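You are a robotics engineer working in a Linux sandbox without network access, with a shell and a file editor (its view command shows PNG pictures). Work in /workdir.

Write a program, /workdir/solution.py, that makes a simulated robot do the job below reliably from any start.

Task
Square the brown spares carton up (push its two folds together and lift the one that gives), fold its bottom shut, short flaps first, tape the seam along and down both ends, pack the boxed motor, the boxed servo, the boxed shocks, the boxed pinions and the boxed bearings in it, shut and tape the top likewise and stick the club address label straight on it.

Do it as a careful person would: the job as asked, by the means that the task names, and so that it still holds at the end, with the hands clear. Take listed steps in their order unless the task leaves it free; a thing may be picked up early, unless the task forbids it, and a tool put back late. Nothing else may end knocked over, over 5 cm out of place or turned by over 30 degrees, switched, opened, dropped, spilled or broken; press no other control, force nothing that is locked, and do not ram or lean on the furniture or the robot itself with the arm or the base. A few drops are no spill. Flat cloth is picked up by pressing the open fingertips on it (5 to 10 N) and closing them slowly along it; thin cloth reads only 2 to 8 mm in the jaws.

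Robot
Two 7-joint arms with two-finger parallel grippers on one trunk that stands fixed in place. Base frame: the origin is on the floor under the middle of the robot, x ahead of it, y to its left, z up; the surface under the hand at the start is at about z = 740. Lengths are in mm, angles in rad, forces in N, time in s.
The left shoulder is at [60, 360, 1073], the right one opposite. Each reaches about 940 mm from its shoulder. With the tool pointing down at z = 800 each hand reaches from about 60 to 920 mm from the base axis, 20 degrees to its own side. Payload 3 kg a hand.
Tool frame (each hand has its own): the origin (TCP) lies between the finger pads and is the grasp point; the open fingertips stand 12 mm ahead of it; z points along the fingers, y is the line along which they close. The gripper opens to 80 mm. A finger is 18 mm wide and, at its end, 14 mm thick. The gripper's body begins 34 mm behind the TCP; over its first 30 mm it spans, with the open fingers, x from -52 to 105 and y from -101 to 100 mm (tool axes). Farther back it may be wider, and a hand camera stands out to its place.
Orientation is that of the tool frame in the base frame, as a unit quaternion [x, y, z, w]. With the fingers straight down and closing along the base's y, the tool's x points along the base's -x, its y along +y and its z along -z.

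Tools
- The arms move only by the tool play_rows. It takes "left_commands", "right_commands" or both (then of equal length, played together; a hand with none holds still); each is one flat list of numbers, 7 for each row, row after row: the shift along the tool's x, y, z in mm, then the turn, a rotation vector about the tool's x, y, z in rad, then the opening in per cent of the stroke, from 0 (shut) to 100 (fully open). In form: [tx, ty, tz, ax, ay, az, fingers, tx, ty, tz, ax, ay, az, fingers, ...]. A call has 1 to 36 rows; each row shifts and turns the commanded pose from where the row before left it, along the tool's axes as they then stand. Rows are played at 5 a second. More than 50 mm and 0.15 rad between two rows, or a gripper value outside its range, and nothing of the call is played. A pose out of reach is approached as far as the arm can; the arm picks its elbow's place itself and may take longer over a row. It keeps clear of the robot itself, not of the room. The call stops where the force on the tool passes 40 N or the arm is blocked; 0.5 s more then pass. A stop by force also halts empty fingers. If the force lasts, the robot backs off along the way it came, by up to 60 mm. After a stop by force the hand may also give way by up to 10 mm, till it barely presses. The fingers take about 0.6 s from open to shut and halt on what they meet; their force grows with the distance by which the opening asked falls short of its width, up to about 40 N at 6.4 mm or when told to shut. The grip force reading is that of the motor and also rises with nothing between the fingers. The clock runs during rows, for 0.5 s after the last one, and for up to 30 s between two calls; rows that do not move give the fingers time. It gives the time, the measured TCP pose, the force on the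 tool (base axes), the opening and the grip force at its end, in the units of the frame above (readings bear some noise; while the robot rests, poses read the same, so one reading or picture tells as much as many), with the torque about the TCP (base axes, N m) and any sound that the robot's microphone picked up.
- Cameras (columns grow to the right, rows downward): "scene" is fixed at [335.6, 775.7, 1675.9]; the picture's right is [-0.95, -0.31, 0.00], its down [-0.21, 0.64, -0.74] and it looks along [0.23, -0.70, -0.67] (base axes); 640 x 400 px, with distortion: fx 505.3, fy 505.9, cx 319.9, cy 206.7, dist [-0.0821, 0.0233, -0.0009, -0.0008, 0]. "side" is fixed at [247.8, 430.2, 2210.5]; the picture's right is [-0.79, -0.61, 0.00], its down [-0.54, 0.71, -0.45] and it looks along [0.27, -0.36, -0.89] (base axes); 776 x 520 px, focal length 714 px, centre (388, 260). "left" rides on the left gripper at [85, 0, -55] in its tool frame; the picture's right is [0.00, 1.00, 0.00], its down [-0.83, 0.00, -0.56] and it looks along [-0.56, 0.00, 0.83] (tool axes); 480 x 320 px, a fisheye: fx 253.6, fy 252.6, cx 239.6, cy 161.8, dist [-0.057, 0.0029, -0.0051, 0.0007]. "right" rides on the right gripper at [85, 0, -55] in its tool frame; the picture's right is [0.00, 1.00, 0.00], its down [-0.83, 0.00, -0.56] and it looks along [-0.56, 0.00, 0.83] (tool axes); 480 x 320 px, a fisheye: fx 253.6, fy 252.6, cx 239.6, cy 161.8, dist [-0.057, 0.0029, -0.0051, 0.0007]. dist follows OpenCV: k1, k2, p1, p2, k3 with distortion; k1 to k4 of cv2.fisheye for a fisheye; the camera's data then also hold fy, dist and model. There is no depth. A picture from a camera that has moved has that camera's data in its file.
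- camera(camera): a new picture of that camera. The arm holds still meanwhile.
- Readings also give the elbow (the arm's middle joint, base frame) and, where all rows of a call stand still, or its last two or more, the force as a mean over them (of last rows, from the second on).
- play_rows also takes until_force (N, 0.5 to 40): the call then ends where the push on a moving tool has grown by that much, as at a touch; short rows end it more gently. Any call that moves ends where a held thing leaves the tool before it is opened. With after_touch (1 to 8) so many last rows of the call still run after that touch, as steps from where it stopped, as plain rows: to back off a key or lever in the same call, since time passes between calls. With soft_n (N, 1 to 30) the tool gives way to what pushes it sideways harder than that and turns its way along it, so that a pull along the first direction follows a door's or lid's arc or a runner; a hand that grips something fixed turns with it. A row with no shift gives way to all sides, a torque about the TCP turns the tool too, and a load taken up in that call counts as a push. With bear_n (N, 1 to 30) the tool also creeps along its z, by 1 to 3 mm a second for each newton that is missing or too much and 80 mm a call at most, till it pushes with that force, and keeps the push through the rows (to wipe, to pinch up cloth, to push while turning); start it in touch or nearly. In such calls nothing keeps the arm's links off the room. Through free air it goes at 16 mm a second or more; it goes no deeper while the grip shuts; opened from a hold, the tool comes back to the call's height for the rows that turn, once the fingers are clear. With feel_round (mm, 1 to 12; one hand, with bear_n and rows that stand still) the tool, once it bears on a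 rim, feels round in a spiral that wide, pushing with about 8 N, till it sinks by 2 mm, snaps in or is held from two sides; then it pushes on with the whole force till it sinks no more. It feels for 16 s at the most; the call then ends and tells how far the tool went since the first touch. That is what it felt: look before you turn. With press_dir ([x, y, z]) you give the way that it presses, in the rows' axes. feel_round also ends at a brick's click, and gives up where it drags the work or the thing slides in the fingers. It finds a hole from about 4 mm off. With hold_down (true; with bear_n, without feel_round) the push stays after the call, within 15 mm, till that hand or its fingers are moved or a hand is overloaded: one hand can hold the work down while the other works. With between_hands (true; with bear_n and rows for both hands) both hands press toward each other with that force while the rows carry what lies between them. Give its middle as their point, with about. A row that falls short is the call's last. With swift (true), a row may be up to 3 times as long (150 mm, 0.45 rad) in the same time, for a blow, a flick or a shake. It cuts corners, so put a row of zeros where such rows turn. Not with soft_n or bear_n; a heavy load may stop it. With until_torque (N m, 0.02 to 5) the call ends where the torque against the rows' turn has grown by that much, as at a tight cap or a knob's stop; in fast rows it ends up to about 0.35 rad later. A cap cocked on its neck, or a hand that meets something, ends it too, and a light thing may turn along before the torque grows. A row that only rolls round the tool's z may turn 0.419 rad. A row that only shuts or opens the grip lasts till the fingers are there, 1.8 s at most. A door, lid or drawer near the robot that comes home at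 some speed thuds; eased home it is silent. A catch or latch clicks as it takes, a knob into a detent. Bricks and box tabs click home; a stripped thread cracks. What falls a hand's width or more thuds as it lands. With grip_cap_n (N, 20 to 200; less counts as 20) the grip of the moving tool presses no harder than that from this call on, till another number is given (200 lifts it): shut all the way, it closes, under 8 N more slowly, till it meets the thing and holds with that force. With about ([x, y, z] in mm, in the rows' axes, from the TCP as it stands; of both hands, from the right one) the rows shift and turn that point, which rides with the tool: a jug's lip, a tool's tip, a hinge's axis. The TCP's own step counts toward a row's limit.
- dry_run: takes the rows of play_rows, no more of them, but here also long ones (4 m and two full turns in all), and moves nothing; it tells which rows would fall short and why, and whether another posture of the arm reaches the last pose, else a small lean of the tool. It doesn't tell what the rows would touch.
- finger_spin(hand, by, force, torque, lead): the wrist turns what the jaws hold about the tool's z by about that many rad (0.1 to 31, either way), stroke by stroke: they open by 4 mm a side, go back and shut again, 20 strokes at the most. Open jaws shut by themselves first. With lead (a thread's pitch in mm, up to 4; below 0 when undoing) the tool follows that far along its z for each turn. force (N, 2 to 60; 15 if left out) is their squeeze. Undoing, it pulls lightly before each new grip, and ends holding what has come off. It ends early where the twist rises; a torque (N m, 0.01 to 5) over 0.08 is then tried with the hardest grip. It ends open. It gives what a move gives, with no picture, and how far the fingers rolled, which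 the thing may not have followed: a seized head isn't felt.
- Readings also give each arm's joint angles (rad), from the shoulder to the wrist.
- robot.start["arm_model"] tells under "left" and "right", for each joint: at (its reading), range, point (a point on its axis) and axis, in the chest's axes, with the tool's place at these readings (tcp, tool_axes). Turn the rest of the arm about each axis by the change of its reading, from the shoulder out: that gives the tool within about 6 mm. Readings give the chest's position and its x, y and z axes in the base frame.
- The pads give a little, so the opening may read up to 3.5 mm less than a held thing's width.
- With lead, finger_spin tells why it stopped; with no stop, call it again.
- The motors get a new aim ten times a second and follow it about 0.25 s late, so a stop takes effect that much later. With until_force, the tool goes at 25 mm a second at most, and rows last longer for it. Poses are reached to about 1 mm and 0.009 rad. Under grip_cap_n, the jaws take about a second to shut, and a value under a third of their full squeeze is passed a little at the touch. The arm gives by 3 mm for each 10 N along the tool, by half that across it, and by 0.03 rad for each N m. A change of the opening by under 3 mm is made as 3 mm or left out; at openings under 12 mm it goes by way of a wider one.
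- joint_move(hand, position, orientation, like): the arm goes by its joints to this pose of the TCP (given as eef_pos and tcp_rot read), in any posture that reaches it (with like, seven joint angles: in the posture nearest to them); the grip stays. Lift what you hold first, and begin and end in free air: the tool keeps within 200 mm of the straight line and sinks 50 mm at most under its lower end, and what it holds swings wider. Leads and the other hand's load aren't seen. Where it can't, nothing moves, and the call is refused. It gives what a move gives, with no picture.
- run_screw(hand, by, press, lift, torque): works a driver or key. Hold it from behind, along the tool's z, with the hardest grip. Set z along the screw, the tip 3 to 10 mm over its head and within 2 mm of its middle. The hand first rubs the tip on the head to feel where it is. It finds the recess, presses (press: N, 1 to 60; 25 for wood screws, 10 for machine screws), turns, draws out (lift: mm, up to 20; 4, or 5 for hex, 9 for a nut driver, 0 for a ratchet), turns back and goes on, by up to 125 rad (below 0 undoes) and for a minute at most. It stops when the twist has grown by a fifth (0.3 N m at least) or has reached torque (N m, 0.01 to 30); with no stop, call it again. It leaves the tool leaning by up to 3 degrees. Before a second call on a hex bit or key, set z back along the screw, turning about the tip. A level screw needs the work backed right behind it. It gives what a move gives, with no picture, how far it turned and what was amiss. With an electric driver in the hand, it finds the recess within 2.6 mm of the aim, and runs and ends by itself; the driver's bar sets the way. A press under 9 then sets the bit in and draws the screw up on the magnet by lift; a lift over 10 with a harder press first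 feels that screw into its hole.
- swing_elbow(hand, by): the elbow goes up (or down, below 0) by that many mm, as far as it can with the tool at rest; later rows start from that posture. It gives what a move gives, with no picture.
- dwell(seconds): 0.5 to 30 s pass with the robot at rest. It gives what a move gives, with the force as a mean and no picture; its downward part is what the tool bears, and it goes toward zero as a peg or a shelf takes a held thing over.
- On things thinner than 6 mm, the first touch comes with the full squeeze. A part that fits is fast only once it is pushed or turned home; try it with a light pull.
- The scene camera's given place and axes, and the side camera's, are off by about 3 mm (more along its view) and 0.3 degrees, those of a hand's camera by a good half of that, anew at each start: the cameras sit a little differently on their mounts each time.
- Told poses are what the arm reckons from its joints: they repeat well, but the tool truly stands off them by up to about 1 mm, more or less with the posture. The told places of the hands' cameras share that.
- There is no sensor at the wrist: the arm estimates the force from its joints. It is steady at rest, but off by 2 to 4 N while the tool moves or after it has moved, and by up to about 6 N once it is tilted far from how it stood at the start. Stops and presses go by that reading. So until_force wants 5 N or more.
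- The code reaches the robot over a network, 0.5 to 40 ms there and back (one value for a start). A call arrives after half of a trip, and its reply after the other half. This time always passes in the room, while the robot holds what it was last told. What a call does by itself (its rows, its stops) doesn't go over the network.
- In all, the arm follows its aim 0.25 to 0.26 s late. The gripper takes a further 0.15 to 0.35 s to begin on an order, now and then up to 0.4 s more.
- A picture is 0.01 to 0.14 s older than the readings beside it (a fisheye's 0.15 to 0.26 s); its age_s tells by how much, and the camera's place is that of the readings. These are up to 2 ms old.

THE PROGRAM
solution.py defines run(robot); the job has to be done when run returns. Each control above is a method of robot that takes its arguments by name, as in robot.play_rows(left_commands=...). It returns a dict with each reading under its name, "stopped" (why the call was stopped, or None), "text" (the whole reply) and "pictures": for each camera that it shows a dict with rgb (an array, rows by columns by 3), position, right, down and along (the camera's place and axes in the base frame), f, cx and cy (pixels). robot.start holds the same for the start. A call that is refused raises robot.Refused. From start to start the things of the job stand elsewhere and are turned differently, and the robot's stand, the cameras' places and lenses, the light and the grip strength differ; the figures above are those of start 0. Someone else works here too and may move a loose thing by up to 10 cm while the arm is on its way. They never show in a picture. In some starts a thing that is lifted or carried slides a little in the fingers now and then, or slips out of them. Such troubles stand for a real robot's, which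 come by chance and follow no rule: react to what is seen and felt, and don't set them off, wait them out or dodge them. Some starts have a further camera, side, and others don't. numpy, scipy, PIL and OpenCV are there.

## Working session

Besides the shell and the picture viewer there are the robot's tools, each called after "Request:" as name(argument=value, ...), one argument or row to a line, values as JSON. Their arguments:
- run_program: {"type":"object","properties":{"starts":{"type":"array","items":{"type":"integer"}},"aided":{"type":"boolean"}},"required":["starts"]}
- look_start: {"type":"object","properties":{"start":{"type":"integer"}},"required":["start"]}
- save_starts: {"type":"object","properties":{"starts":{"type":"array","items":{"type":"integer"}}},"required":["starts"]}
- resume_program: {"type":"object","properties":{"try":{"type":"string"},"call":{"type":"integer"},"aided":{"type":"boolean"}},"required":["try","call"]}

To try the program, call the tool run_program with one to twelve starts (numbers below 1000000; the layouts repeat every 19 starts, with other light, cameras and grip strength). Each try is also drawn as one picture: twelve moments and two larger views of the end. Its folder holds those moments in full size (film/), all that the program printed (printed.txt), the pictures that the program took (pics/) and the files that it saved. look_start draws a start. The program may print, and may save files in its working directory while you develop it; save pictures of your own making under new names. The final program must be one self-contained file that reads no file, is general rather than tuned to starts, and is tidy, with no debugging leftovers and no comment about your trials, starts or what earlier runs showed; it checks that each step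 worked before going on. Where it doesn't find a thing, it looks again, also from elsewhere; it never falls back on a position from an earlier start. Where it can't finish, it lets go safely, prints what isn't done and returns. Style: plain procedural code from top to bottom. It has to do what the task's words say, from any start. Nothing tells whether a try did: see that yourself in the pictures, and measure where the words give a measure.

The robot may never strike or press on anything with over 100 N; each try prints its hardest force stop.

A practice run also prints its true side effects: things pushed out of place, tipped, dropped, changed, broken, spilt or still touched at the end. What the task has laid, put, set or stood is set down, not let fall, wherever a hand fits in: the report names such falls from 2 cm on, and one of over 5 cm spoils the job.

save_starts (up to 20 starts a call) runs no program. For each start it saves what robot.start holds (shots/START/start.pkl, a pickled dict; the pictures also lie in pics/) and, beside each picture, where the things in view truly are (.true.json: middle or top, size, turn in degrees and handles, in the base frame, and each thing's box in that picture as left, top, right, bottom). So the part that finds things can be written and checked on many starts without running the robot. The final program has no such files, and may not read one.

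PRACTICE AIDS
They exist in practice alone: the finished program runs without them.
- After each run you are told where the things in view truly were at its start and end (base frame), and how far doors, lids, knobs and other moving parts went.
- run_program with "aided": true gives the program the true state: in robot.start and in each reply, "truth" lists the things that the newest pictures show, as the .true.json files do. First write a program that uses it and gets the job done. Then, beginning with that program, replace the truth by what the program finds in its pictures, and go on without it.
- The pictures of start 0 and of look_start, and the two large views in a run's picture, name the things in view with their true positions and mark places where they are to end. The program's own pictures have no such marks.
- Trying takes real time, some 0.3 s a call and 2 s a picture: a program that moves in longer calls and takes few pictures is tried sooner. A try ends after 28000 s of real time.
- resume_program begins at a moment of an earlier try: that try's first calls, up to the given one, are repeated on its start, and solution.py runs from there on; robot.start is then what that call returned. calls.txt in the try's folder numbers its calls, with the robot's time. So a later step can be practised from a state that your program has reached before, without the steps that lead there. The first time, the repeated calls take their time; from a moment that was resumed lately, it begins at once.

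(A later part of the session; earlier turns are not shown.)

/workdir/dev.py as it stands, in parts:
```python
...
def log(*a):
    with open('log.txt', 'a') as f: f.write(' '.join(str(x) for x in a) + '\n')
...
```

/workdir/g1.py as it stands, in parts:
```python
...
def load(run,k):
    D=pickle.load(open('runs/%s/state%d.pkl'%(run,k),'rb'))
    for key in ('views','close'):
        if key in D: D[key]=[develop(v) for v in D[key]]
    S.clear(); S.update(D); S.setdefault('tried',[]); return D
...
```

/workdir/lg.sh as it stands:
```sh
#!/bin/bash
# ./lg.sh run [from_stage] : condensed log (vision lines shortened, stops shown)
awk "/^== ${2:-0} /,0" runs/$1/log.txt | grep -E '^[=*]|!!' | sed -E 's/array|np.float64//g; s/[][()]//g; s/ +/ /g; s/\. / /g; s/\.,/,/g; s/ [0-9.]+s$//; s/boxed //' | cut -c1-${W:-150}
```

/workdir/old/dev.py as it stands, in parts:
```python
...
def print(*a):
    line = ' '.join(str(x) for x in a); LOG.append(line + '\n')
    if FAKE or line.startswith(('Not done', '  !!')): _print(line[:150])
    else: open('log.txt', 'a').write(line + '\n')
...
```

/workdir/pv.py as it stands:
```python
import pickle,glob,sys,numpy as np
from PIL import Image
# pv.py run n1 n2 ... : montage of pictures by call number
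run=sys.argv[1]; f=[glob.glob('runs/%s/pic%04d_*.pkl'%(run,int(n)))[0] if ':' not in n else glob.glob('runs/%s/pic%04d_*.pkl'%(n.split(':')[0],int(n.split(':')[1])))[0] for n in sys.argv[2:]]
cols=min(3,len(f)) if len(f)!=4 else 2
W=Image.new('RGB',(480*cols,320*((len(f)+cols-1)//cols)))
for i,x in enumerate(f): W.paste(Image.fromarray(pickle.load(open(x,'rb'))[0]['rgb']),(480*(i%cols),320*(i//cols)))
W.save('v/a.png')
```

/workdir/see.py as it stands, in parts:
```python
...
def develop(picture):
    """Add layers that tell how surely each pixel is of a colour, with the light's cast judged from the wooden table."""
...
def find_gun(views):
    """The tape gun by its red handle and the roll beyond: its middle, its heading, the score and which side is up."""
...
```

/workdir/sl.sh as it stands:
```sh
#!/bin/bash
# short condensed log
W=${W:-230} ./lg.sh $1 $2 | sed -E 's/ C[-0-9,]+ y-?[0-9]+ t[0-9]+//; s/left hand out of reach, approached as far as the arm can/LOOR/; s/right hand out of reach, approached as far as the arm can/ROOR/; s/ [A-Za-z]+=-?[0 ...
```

View /workdir/runs/088_start148/film.png

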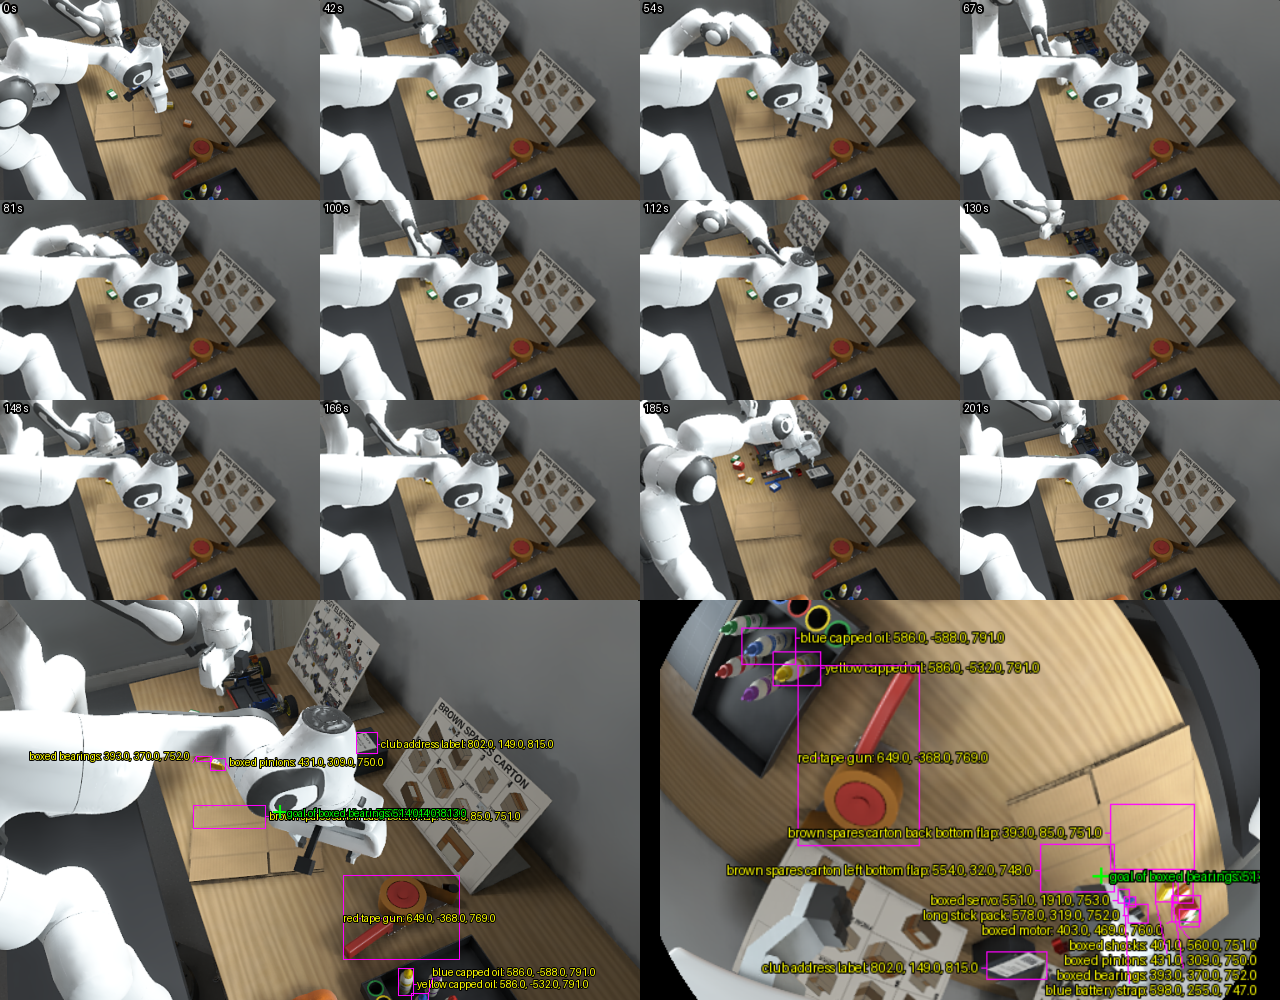

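```bash
cd /workdir; grep -v '^   q' runs/088_start136/log.txt | awk '/^== 6/,0' | head -32 | cut -c1-170; python3 pv.py 088_start136 221 234 243 260 269 283
```

```text
== 6 tape the bottom call 203  07:37:13
 204 f:1 L-1,-1,-1 w79.9 R-3,-1,-2 w79.9 C[541,-148,861] y-1 t90 Kbf=46 fbf=51 rbf=88 
 205 photos_from:5 L1,-2,0 w79.9 R-2,-1,-4 w79.9 C[541,-148,861] y-1 t90 Kbf=46 fbf=51 rbf=88 
* red tape gun [ 772. -338.] 9 0.9 (1,) err (array([-2., -1.]), 0)
 207 hold_shut:4 L0,2,2 w79.9 R0,-1,-3 w79.9 C[541,-148,861] y-1 t90 Kbf=46 fbf=51 lbf=88 rbf=88 rw=88 
 208 hold_shut:8 L-2,2,2 w79.9 R-1,0,-3 w79.9 C[541,-148,861] y-1 t90 Kbf=46 fbf=51 lbf=88 rbf=88 rw=88 
 209 hold_shut:8 L0,1,3 w64.0 R-1,0,-3 w79.9 C[541,-148,861] y-1 t90 Kbf=50 fbf=54 lbf=89 rbf=88 rw=88 
 210 hold_shut:8 L-3,-1,7 w52.1 R-1,0,-3 w79.9 C[541,-149,861] y0 t90 Kbf=66 Ktf=1 fbf=70 lbf=89 rbf=89 
 211 hold_shut:8 L-6,3,18 w51.3 R-1,0,-3 w79.9 C[541,-149,861] y0 t90 Kbf=90 Ktf=1 fbf=90 lbf=90 rbf=90 
 212 take_gun:6 L-5,3,19 w51.3 R-1,0,-2 w44.0 C[541,-150,861] y0 t90 Kbf=90 fbf=90 ftf=1 lbf=90 rbf=90 
 213 take_gun:7 L-3,1,17 w51.6 R-1,2,-2 w44.0 C[541,-150,861] y0 t90 Kbf=90 fbf=90 lbf=90 
 214 take_gun:8 L-3,2,18 w51.6 R0,-1,0 w44.0 C[541,-150,861] y0 t90 Kbf=90 fbf=90 lbf=90 
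 215 take_gun:9 L-3,2,18 w51.6 R-2,-1,0 w44.0 C[541,-150,861] y0 t90 Kbf=90 fbf=90 lbf=90 
 216 take_gun:10 L-3,2,18 w51.6 R-2,-2,-1 w21.9 C[541,-150,861] y0 t90 Kbf=90 fbf=90 lbf=90 
 217 take_gun:11 L-3,2,17 w51.6 R-3,-3,-5 w21.9 C[541,-150,861] y0 t90 Kbf=90 fbf=90 lbf=90 rbf=90 
 218 take_gun:12 L-2,2,18 w51.6 R-2,-4,-6 w21.6 C[541,-150,861] y0 t90 Kbf=90 fbf=90 lbf=90 rbf=90 
 219 tape:8 L-3,2,18 w51.6 R-4,-5,-6 w21.6 C[541,-150,861] y0 t90 Kbf=90 fbf=90 lbf=90 rbf=90 
 220 gun_has_slid:2 L-2,2,18 w51.6 R-3,-4,-6 w21.6 C[541,-150,861] y0 t90 Kbf=90 fbf=90 lbf=90 rbf=90 
 222 tape:11 L-1,3,8 w52.1 R-3,-3,-1 w0.0 C[541,-150,861] y-1 t90 Kbf=86 fbf=87 ftf=1 lbf=90 rbf=90 !! heard: thud|stopped in row 5 (right hand): the held thing left the 
* MISSED use_gun stopped in row 5 (right hand): the held thing left the tool; the commanded pose is now the measured 
 223 draw_back:6 L-1,3,8 w52.1 R-3,-3,-1 w50.0 C[541,-150,861] y-1 t90 Kbf=86 fbf=87 ftf=1 lbf=90 rbf=90 
 224 draw_back:8 L-1,0,4 w52.1 R-3,-3,0 w50.0 C[536,-149,861] y0 t90 Kbf=57 fbf=60 lbf=89 rbf=89 rw=87 
 225 lift_hands:3 L-2,0,1 w52.1 R-2,-4,1 w50.0 C[536,-149,861] y-1 t90 Kbf=52 fbf=52 lbf=89 rbf=89 
 226 rest:6 L-2,-1,0 w79.9 R0,1,-2 w79.9 C[536,-149,861] y-1 t90 Kbf=52 fbf=52 ftf=1 lbf=89 rbf=89 
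 227 f:1 L0,-1,2 w79.9 R-2,0,-3 w79.9 C[536,-149,861] y-1 t90 Kbf=52 Ktf=1 fbf=52 lbf=89 rbf=89 rw=87 
 228 photos_from:5 L-1,0,1 w79.9 R-2,0,-3 w79.9 C[536,-149,861] y-1 t90 Kbf=52 Ktf=1 fbf=52 lbf=89 rbf=89 rw=87 
* carton [539. -77. 912.] -1.0 27.85 (912, 56, 88, 4) err (array([-2.,  0.,  0.]), np.float64(0.0)) 1.5s
* tape share [0.01, 0.06]
 231 rest:6 L-1,1,0 w79.9 R0,0,-1 w79.9 C[536,-149,861] y-1 t90 Kbf=52 fbf=52 ftf=1 lbf=89 rbf=89 
 232 f:1 L-2,-1,3 w79.9 R0,-1,-1 w79.9 C[536,-149,861] y-1 t90 Kbf=52 fbf=52 rbf=89 
 233 photos_from:5 L0,-1,2 w79.9 R0,-1,-1 w79.9 C[536,-149,861] y-1 t90 Kbf=52 fbf=52 rbf=89 
* red tape gun [ 944. -221.] -75 0.38 (-1,) err (array([ 88., -53.]), 32)
```

View /workdir/v/a.png

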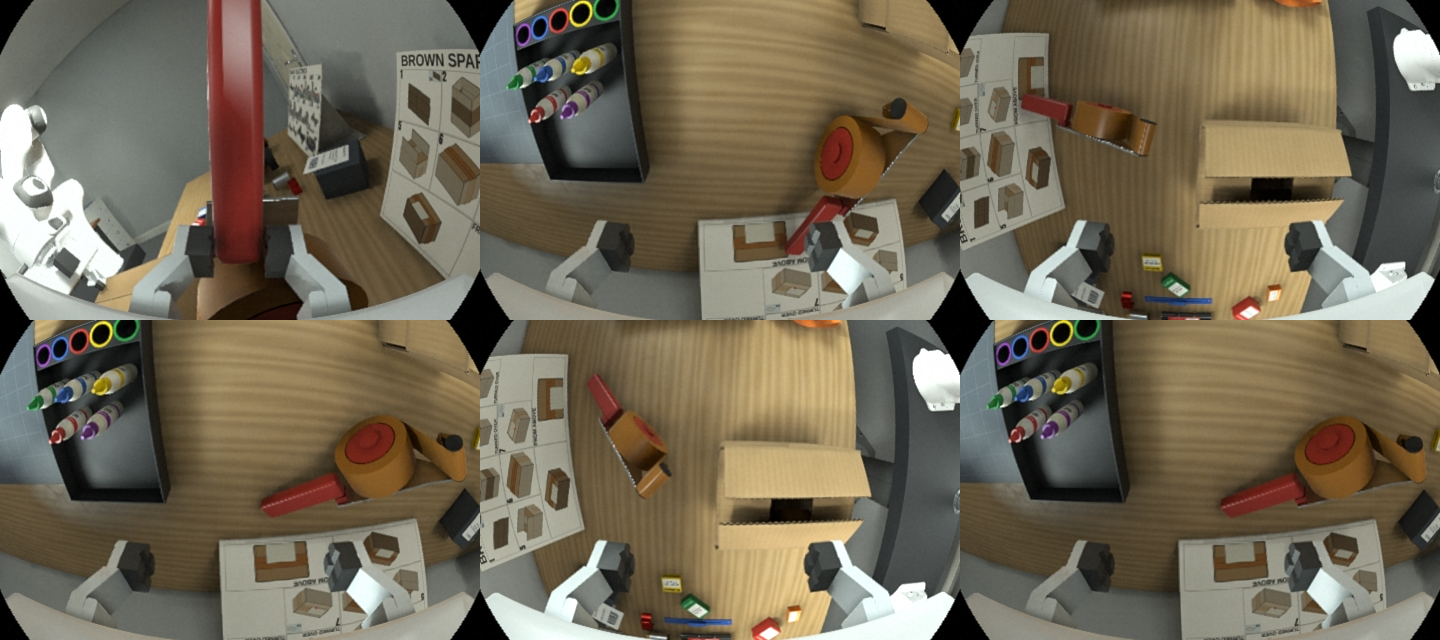

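```bash
cd /workdir; for f in g1.py g7.py g8.py g9.py g10.py; do echo "--- $f"; cat $f | cut -c1-260; done; python3 - <<'E'
import pickle
p,T=pickle.load(open('runs/088_start136/pic0269_right.pkl','rb'))
print(T['red tape gun'])
p,T=pickle.load(open('runs/088_start136/pic0243_right.pkl','rb'))
print(T['red tape gun'])
p,T=pickle.load(open('runs/088_start136/pic0206_right.pkl','rb'))
print(T['red tape gun']); print([k for k in T if 'gun' in k or 'tape' in k])
E
```

```text
--- g1.py
import pickle,glob,sys
exec(open('base.py').read()+open('see.py').read()+open('steps.py').read()+open('plan.py').read())
def load(run,k):
    D=pickle.load(open('runs/%s/state%d.pkl'%(run,k),'rb'))
    for key in ('views','close'):
        if key in D: D[key]=[develop(v) for v in D[key]]
    S.clear(); S.update(D); S.setdefault('tried',[]); return D
if __name__=='__main__':
  for run in sorted(glob.glob('runs/07[04]_*')):
    run=run[5:]; load(run,1); S['tried']=[]
    out=[]
    for name,(top,yaw) in S['boxes'].items():
        S['solids']=S['fixtures']; g=grips(name,top,yaw,*TO_PARK)
        S['solids']=S['fixtures']+open_carton(S['work'],0); e=easiest(name,top,yaw,*TO_PACK)
        if not g or g[0][0]>0.65: out.append('%s %s park %.1f %s tilt %d pack %.1f'%(name,np.round(top[:2]),g[0][0],g[0][1],np.degrees(np.arccos(-g[0][2][1][2,2])),e) if g else name+' none')
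    print(run,int(run.split('start')[1])%19,'|'.join(out))
--- g7.py
from g1 import *
def pk(run,n): return pickle.load(open(glob.glob('runs/%s/pic%04d_*.pkl'%(run,n))[0],'rb'))
run='076_start85'; load(run,1); S['views']=[]
for f in sorted(glob.glob('runs/%s/pic00*.pkl'%run)):
    n=int(f.split('pic')[1][:4])
    if 30<n<93: S['views'].append(develop(pk(run,n)[0])); print(n,end=' ')
B=S['boxes']
for n,(x,y,a) in dict(motor=(500,150,0),shocks=(420,112,0),servo=(677,86,105),bearings=(701,-5,82)).items(): B[n]=(np.array([x,y,B[n][0][2]]),a)
S['solids']=S['fixtures']+open_carton(S['work'],0)
held=rot(Z,-82)@tool(-Z,heading(82))
import time; t=time.time()
spot,yaw=parking('bearings','left',held,758.); p,R=np.array([*spot[:2],758.]),rot(Z,yaw)@held
print(spot,yaw,clashes(p,R,80,'bearings'),clashes(p,R,80,'bearings',14),easiest('bearings',spot,yaw,*TO_PACK),time.time()-t)
T=pk(run,9)[1] if glob.glob('runs/%s/pic0009*'%run) else {}
for k,t in T.items():
    if 'carton' not in k: print(k,t['centre'],t.get('size'))
ims=[]
for v in S['views'][:4:2]:
    im=v['rgb'].copy()
    P=p+block((-27,27),np.linspace(-106,106,11),(-30,-70))@R.T
    for u in project(v,P): cv2.circle(im,tuple(int(x) for x in u),1,(255,0,255),-1)
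    ims.append(im)
cv2.imwrite('v/a.png',np.hstack(ims)[...,::-1])
P=p+block((-27,27),(-106,-85,85,106),(-30,-70))@R.T; P=P[P[:,1]>260]
print(np.round(P))
ims=[]
for v in S['views']:
    print(np.round(sample(v,'table',P[None])[0],1))
    im=v['rgb'].copy(); im[...,2]=np.maximum(im[...,2],v['table']*140)
    for u in project(v,P): cv2.circle(im,tuple(int(x) for x in u),1,(255,0,255),-1)
    ims.append(im)
cv2.imwrite('v/a.png',np.vstack([np.hstack([ims[0],ims[2]]),np.hstack([ims[4],ims[6]])])[...,::-1])
--- g8.py
from g1 import *
def pk(run,n): return pickle.load(open(glob.glob('runs/%s/pic%04d_*.pkl'%(run,n))[0],'rb'))
ims=[]
for run,ns in (('083_start84',(209,210,219,223,227,231,235,239)),('074_start70',(219,223,226)),('076_start92',(254,257))):
    for n in ns:
        v=develop(pk(run,n)[0]); c,yaw,s,up=find_gun([v]); print(run,n,c is not None and np.round(gun_top(c,yaw,up)),round(yaw),round(s,2),up)
        if n in (210,219,223) and run[2]=='3':
            im=v['rgb'].copy(); im[...,2]=np.maximum(im[...,2],v['tape']*255); cv2.circle(im,tuple(int(x) for x in project(v,gun_top(c,yaw,up))),3,(0,255,0),-1); ims.append(im)
cv2.imwrite('v/a.png',np.hstack(ims)[...,::-1])
--- g9.py
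from g1 import *
def pk(run,n): return pickle.load(open(glob.glob('runs/%s/pic%04d_*.pkl'%(run,n))[0],'rb'))
for f in sorted(glob.glob('runs/07[46]_*/log.txt'))[::-1]:
    run=f.split('/')[1]; L=open(f).read().split('\n')
    k=[i for i,l in enumerate(L) if 'use_gun:4' in l]
    if not k: continue
    load(run,1); v,T=pk(run,int(L[k[0]].split()[0])+1); v=develop(v); t=T['red tape gun']
    a=find_gun([v],S['gun'][0],130); b=find_fallen_gun([v]); c=find_fallen_gun(S['views'])
    print(run,*['%s %4.1f %.2f |'%(np.round((r[0]-t['centre'])@rot(Z,t['yaw']))[:2].astype(int),wrap(r[1]-t['yaw']),r[2]) for r in (a,b,c)],b[3],c[3])
--- g10.py
from g1 import *
import re
def pk(run,n): return develop(pickle.load(open(glob.glob('runs/%s/pic%04d_*.pkl'%(run,n))[0],'rb'))[0])
class Done(Exception): pass
ims=[]
def show(kind,p,R,op,shift=None):
    print('  ',kind,np.round(p),'tilt',round(np.degrees(np.arccos(-R[2,2]))),'cam',round(np.degrees(np.arctan2(R[1,0],R[0,0]))),'clash',clashes(p,R,op,'gun'),'strain %.1f'%strain('right',p,R),None if shift is None else np.round(shift))
    v=S['views'][1]; im=v['rgb'].copy()
    for q,col in ((p,(255,0,255)),)+(((p+shift,(0,255,0)),) if shift is not None else ()):
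        cv2.polylines(im,[np.int32(project(v,q+block((-27,27),(-106,106),(-30,))[[0,1,3,2]]@R.T))],True,col,1)
    ims.append(im[:,60:420]); raise Done
def rest(): pass
def slide(l,hand,g,shift): show('slide',*g,0,shift)
def hover(l,h,p,R,o): show('pinch',p,R,o)
def survey(shift=0): return S['views']
import g1; g1.rest,g1.slide,g1.hover,g1.survey=rest,slide,hover,survey
for run,base in (('082_start84','076_start84'),('080_start70','074_start70'),('078_start92','076_start92')):
    L=open('runs/%s/log.txt'%run).read().split('\n'); ns=sorted(int(f.split('pic')[1][:4]) for f in glob.glob('runs/%s/pic*.pkl'%run))
    calls=[int(l.split()[0]) for l in L if ' gun_at_hand:5' in l and 'gun_at_hand' in l]
    for n in calls[:9]:
        k=ns.index(n+1)
        if k+4>=len(ns) or ns[k+1]-ns[k]>5: continue
        load(base,6); S['views']=[pk(run,m) for m in ns[k+1:k+5]]; top,yaw=S['carton']
        S['solids'] = S['fixtures'][:2] + [(top + 30 * X + 55 * Z, yaw, (140, 80))]
        v=pk(run,n+1); g=find_gun(S['views']+[v]); print(run,n,np.round(g[0]),round(g[1]),g[3],end='')
        try: fetch_gun(v)
        except Done: pass
while len(ims)%4: ims.append(ims[0]*0)
cv2.imwrite('v/a.png',np.vstack([np.hstack(ims[i:i+4]) for i in range(0,len(ims),4)])[...,::-1])
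{'name': 'red tape gun', 'centre': [810.0, -184.0, 789.0], 'size': [307.0, 125.0, 58.0], 'yaw': 131.0, 'tilt': 90, 'foot_top_z': [676.0, 903.0], 'handles': [[872.0, -254.0, 772.0]]}
{'name': 'red tape gun', 'centre': [856.0, -168.0, 801.0], 'size': [307.0, 125.0, 58.0], 'yaw': 163.0, 'tilt': 90, 'foot_top_z': [731.0, 871.0], 'handles': [[947.0, -195.0, 814.0]]}
{'name': 'red tape gun', 'centre': [774.0, -337.0, 769.0], 'size': [307.0, 125.0, 58.0], 'yaw': 9.0, 'tilt': 0, 'foot_top_z': [740.0, 798.0], 'handles': [[684.0, -369.0, 769.0]]}
['red tape gun']
```

```bash
cd /workdir; python3 - <<'E'
import pickle,glob,os,numpy as np
# all distinct off-home gun poses in the logs
for run in sorted(glob.glob('runs/0[78]*')):
    last=None
    out=[]
    if not os.path.exists(run+'/log.txt'): continue
    L=open(run+'/log.txt').read()
    if 'fetch_gun' not in L and 'left the tool' not in L and 'DROP' not in L and 'hover slide right' not in L and 'hover fetch' not in L: continue
    for f in sorted(glob.glob(run+'/pic*_right.pkl')):
        p,T=pickle.load(open(f,'rb'))
        g=T.get('red tape gun')
        if not g: continue
        key=(tuple(np.round(g['centre']).astype(int)),round(g['yaw']),round(g.get('tilt',0)))
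        if last is None or np.abs(np.subtract(key[0],last[0])).max()>12 or abs(key[2]-last[2])>10:
            if g['centre'][2]<830: out.append('%s:%s'%(f[-14:-10],str(key).replace('np.int64','').replace('(','').replace(')','').replace(' ','')))
            last=key
    print(run[5:],' '.join(out))
E
```

```text
070_start47 0005:648,-506,769,1,0
070_start53 0005:649,-368,769,13,0 0263:654,-366,769,13,0 0484:656,-363,769,15,0
074_start64 0069:674,-448,769,10,0 0329:674,-446,769,11,0 0398:673,-444,769,12,0
074_start70 0005:726,-307,769,7,0
076_start85 0005:647,-506,769,1,0 0323:649,-510,769,1,0 0567:649,-514,769,2,0
076_start91 0005:649,-368,769,13,0 0284:651,-369,769,14,0 0557:650,-368,769,15,0
076_start92 0005:668,-383,769,10,0 0250:542,-237,769,-161,0
077_start92 0254:542,-237,769,-161,0
078_start92 0254:542,-237,769,-161,0 0276:628,-321,769,-161,0 0306:679,-350,769,0,0 0325:641,-324,769,-7,0 0343:623,-310,769,-12,0
080_start70 0223:726,-307,769,7,0 0245:774,-225,767,107,176 0271:731,-273,767,108,176 0301:748,-274,769,0,0
081_start84 0187:674,-398,769,10,0 0202:708,-201,769,-150,0 0228:624,-271,769,-151,0
082_start84 0187:674,-398,769,10,0
083_start84 0187:674,-398,769,10,0
084_start84 0214:674,-398,769,10,0
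085_start84 0187:674,-398,769,10,0
086_start123 0072:647,-506,769,1,0 0241:648,-469,769,0,0 0264:573,-410,769,-4,0 0294:646,-471,769,0,0 0432:705,-476,769,-1,0 0466:707,-450,769,-1,0 0489:644,-435,769,-4,0 0512:574,-426,769,-3,0 0538:675,-463,769,-3,0 0561:634,-445,769,-9,0 0584:582,-433,769,-16,0 0614:644,-471,769,0,0
086_start124 0005:614,-438,769,10,0 0384:608,-402,769,10,0
086_start126 0089:620,-451,769,8,0 0119:615,-464,769,11,0 0200:609,-428,769,12,0 0317:699,-406,769,13,0 0347:734,-368,769,3,0 0377:612,-410,769,0,0
086_start128 0020:621,-521,769,-1,0 0274:622,-485,769,1,0
086_start130 0005:669,-383,769,10,0
088_start123 0093:647,-506,769,1,0 0230:646,-469,769,1,0 0304:645,-471,769,1,0 0557:646,-472,769,1,0
088_start133 0170:724,-398,769,10,0 0311:726,-401,769,11,0 0563:727,-403,769,12,0
088_start136 0005:774,-337,769,9,0 0230:856,-168,801,163,90 0256:810,-184,789,131,90
088_start141 0005:674,-398,769,10,0 0282:679,-398,769,10,0 0564:683,-396,769,11,0
088_start144 0092:674,-548,769,10,0 0291:677,-551,769,10,0 0493:612,-531,769,7,0 0519:593,-424,769,8,0 0549:678,-514,769,0,0 0624:681,-515,769,-2,0
088_start145 0005:620,-451,769,8,0 0114:613,-467,769,10,0 0214:607,-432,769,12,0 0302:606,-433,769,12,0 0521:479,-317,789,-18,90 0564:480,-293,789,-7,90 0590:468,-372,769,-26,0 0616:571,-409,769,-26,0 0690:570,-411,769,-27,0
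088_start148 0005:649,-368,769,13,0
088_start150 0100:672,-440,769,9,0 0268:679,-443,769,9,0 0635:578,-322,769,-50,0 0689:665,-392,769,-50,0
088_start151 0120:713,-347,769,3,0 0308:713,-349,769,3,0 0574:714,-350,769,3,0
```

```bash
cd /workdir; for s in 144 145 150; do echo "#### $s"; C=150 ./sl.sh 088_start$s 6 | grep -v '^\* carton\|tape share\|hover pick\|^\* motor\|^\* servo\|^\* shocks\|^\* pinions\|^\* bearings' ; done
```

```text
#### 144
== 6 tape the bottom call 215 07:37:25
* red tape gun 673 -551 10 0.87 1, err -1, -3, 0
* red tape gun 676 -555 10 0.91 1, err -1, -4, 0
== 7 turn the carton over call 298 07:40:43
== 8 open the top flaps call 312 07:41:25
== 9 pack the boxes call 340 07:42:35
== 10 fold the top call 442 07:45:04
== 11 tape the top call 471 07:46:09
* red tape gun 677 -554 10 0.9 1, err -0, -3, 0
 485 take_gun:11 L-1,1,6 w51.6 R0,-2,0 w0.0 !! stopped in row 9 right hand: the held thing left the tool; the commanded pose is now the measured one
* MISSED use_gun stopped in row 9 right hand: the held thing left the tool; the commanded pose is now the measured 
* red tape gun 690 -556 8 0.01 -1, err 78, -25, 1
* red tape gun 614 -533 8 0.91 1, err 2, -2, 0
* hover slide right 651 -519 810 tilt 0 cam 75 clash 0
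 511 drag:3 L1,0,1 w79.7 R2,0,0 w0.0 !! stopped in row 13 right hand: touch
* red tape gun None 0 0 1, err False
* red tape gun 596 -425 8 0.91 1, err 3, -1, 0
* hover fetch_gun right 465 -462 769 tilt 0 cam -172 clash 1
 540 hang_gun:8 L-1,-2,0 w79.7 R1,0,-5 w21.8 !! ROOR: row 1
* red tape gun 677 -517 -2 0.82 1, err -1, -3, -2
* red tape gun 680 -518 -2 0.88 1, err -1, -3, 0
== 12 stick the label on call 631 07:50:30
* club address label 835 21 17 0.86 err -1, -1, 1
#### 145
== 6 tape the bottom call 198 07:37:24
* red tape gun 613 -467 10 0.88 1, err -0, 0, 0
* hover slide right 658 -452 814 tilt 36 cam 85 clash 2
 205 drag:3 L2,1,0 w79.9 R1,0,0 w0.0 !! stopped in row 12 right hand: touch
* red tape gun 605 -432 12 0.84 1, err -2, -0, 0
* red tape gun 604 -433 12 0.85 1, err -2, -0, 0
== 7 turn the carton over call 308 07:41:45
== 8 open the top flaps call 322 07:42:24
== 9 pack the boxes call 350 07:43:25
 420 pick:9 L2,2,0 w6.1 R0,3,-1 w79.9 !! stopped in row 5 left hand: the held thing left the tool; the commanded pose is now the measured one
* MISSED pack_box stopped in row 5 left hand: the held thing left the tool; the commanded pose is now the measured o
== 10 fold the top call 469 07:46:05
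== 11 tape the top call 498 07:47:08
* red tape gun 604 -434 12 0.83 1, err -2, -1, 0
 513 take_gun:12 L0,3,8 w51.8 R-1,3,0 w0.0 !! stopped in row 5 right hand: the held thing left the tool; the commanded pose is now the measured one
* MISSED use_gun stopped in row 5 right hand: the held thing left the tool; the commanded pose is now the measured 
* red tape gun None 0 0 1, err False
* red tape gun 463 -354 -29 0.11 -1, err -16, -37, -11
* red tape gun 480 -314 -26 0.19 1, err 1, 3, -8
* red tape gun 492 -330 -34 0.43 1, err 13, -13, -16
* hover slide right 520 -343 817 tilt 36 cam 79 clash 3
* MISSED fetch_gun the fingers have not met what they are to slide
* red tape gun 625 -622 124 0.04 -1, err 145, -329, 41
* red tape gun 491 -295 -13 0.36 0, err 11, -2, -6
* hover slide right 523 -297 867 tilt 36 cam -147 clash 3
 582 drag:3 L2,2,0 w79.9 R0,1,2 w0.0 !! stopped in row 14 right hand: touch
* red tape gun None 0 0 1, err False
* red tape gun 467 -371 -27 0.9 1, err -1, 1, -1
* hover slide right 504 -380 810 tilt 0 cam 90 clash 0
 608 drag:3 L2,2,-1 w79.9 R0,1,1 w0.0 !! stopped in row 11 right hand: touch
* red tape gun 569 -409 -27 0.57 1, err -2, 0, -1
* red tape gun 569 -410 -28 0.6 1, err -1, 1, 0
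== 12 stick the label on call 697 07:52:32
* club address label 825 138 3 0.73 err 0, -0, 0
#### 150
== 6 tape the bottom call 194 07:37:03
* red tape gun 675 -442 9 0.93 1, err 3, -2, 0
* red tape gun 682 -445 9 0.93 1, err 3, -2, 0
== 7 turn the carton over call 274 07:40:12
== 8 open the top flaps call 288 07:40:51
== 9 pack the boxes call 316 07:42:02
 326 put:2 L0,1,-1 w0.0 R-2,0,0 w79.9 !! heard: thud|stopped in row 9 left hand: the held thing left the tool; the commanded pose is now the measured 
* MISSED pack_box stopped in row 9 left hand: the held thing left the tool; the commanded pose is now the measured o
* MISSED pack_box the box has moved
 413 pick:9 L0,0,-3 w45.4 R-2,0,1 w79.9 !! heard: thud|stopped in row 7 left hand: the held thing left the tool; the commanded pose is now the measure
* MISSED pack_box stopped in row 7 left hand: the held thing left the tool; the commanded pose is now the measured o
 493 put:2 L-1,2,0 w0.0 R-1,-1,2 w79.9 !! heard: thud|stopped in row 3 left hand: the held thing left the tool; the commanded pose is now the measured
* MISSED pack_box stopped in row 3 left hand: the held thing left the tool; the commanded pose is now the measured o
* MISSED pack_box the box has moved
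== 10 fold the top call 535 07:47:06
== 11 tape the top call 564 07:48:09
* red tape gun 683 -445 9 0.93 1, err 4, -2, 0
 626 put_gun:8 L-1,0,-1 w60.1 R0,-2,1 w0.0 !! stopped in row 4 right hand: the held thing left the tool; the commanded pose is now the measured one
* MISSED put_gun stopped in row 4 right hand: the held thing left the tool; the commanded pose is now the measured 
* red tape gun 583 -323 -52 0.71 1, err 5, -1, -2
* red tape gun 581 -318 -50 0.9 1, err 3, 4, 0
* hover slide right 612 -341 810 tilt 0 cam -150 clash 0
 653 drag:3 L0,1,0 w79.9 R0,0,2 w0.0 !! stopped in row 12 right hand: touch
 654 drag:5 L0,1,0 w79.9 R1,-1,2 w0.0 !! stopped in row 3 right hand: FORCE 40 N 
* MISSED fetch_gun stopped in row 3 right hand: FORCE 40 N 
* red tape gun 585 -324 -52 0.72 1, err 4, -1, -2
* red tape gun 583 -318 -50 0.9 1, err 2, 5, 0
* hover slide right 605 -335 813 tilt 14 cam -135 clash 0
 681 drag:3 L0,1,-1 w79.9 R0,-1,2 w0.0 !! stopped in row 11 right hand: touch
* red tape gun 669 -393 -51 0.92 1, err 4, -1, -1
* red tape gun 669 -393 -51 0.92 1, err 4, -1, -1
* hover fetch_gun right 570 -300 769 tilt 0 cam 129 clash 0
 710 hang_gun:8 L-1,-1,0 w79.9 R-1,0,-4 w22.0 !! ROOR: row 1
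* red tape gun 668 -401 -1 0.85 1, err 2, -2, -1
== 12 stick the label on call 725 07:52:44
* club address label 822 158 -19 0.75 err -2, 4, 0
```

```bash
cd /workdir; cat > g11.py <<'E'
from g1 import *
def pk(run,n): return pickle.load(open(glob.glob('runs/%s/pic%04d_*.pkl'%(run,n))[0],'rb'))
if __name__=='__main__':
  ims=[]
  for run,n in (('088_start136',260),('088_start136',265),('088_start136',269),('088_start136',288),('088_start136',292),('088_start136',243),('088_start145',530),('088_start145',534),('088_start145',573)):
    try: v,T=pk(run,n)
    except IndexError: print(run,n,sorted(int(f.split('pic')[1][:4]) for f in glob.glob('runs/%s/pic*right.pkl'%run) if abs(int(f.split('pic')[1][:4])-n)<15)); continue
    v=develop(v); print(run,n,np.round(v['position']),find_gun([v]))
    im=v['rgb'].copy(); im[...,2]=np.maximum(im[...,2],v['tape']*255); im[...,1]=np.maximum(im[...,1],v['red']*255); ims.append(im)
  while len(ims)%3: ims.append(ims[0]*0)
  cv2.imwrite('v/a.png',np.vstack([np.hstack(ims[i:i+3]) for i in range(0,len(ims),3)])[...,::-1])
E
python3 g11.py
```

```text
088_start136 260 [ 649. -339. 1052.] (array([ 868.40354482, -228.37878513,  769.        ]), np.float64(-40.0), np.float32(0.050352875), 0)
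088_start136 265 [ 601. -379. 1278.] (array([ 502.12592374, -534.09737007,  769.        ]), np.float64(177.5), np.float32(0.1199816), 0)
088_start136 269 [ 640. -170. 1228.] (array([ 808.45920278, -184.7545931 ,  769.        ]), np.float64(125.0), np.float32(0.35108113), 0)
088_start136 288 [ 600. -382. 1278.] (array([ 498.71633011, -537.42323265,  769.        ]), np.float64(179.16666666666663), np.float32(0.15497479), 0)
088_start136 292 [ 639. -172. 1228.] (array([ 827.02597359, -178.60988535,  769.        ]), np.float64(121.66666666666669), np.float32(0.17555556), 0)
088_start136 243 [ 640. -170. 1228.] (array([ 891.42628534, -180.1943782 ,  769.        ]), np.float64(163.33333333333337), np.float32(0.10022855), 0)
088_start145 530 [ 600. -380. 1280.] (array([ 481.45743778, -305.30980817,  769.        ]), np.float64(-11.666666666666657), np.float32(0.031085778), 0)
088_start145 534 [ 639. -169. 1230.] (array([ 463.41470016, -353.6935278 ,  769.        ]), np.float64(-29.166666666666657), np.float32(0.11371231), -1)
088_start145 573 [ 598. -380. 1280.] (array([ 466.96256025, -278.46964485,  769.        ]), np.float64(1.6666666666666572), np.float32(0.12634711), 0)
```

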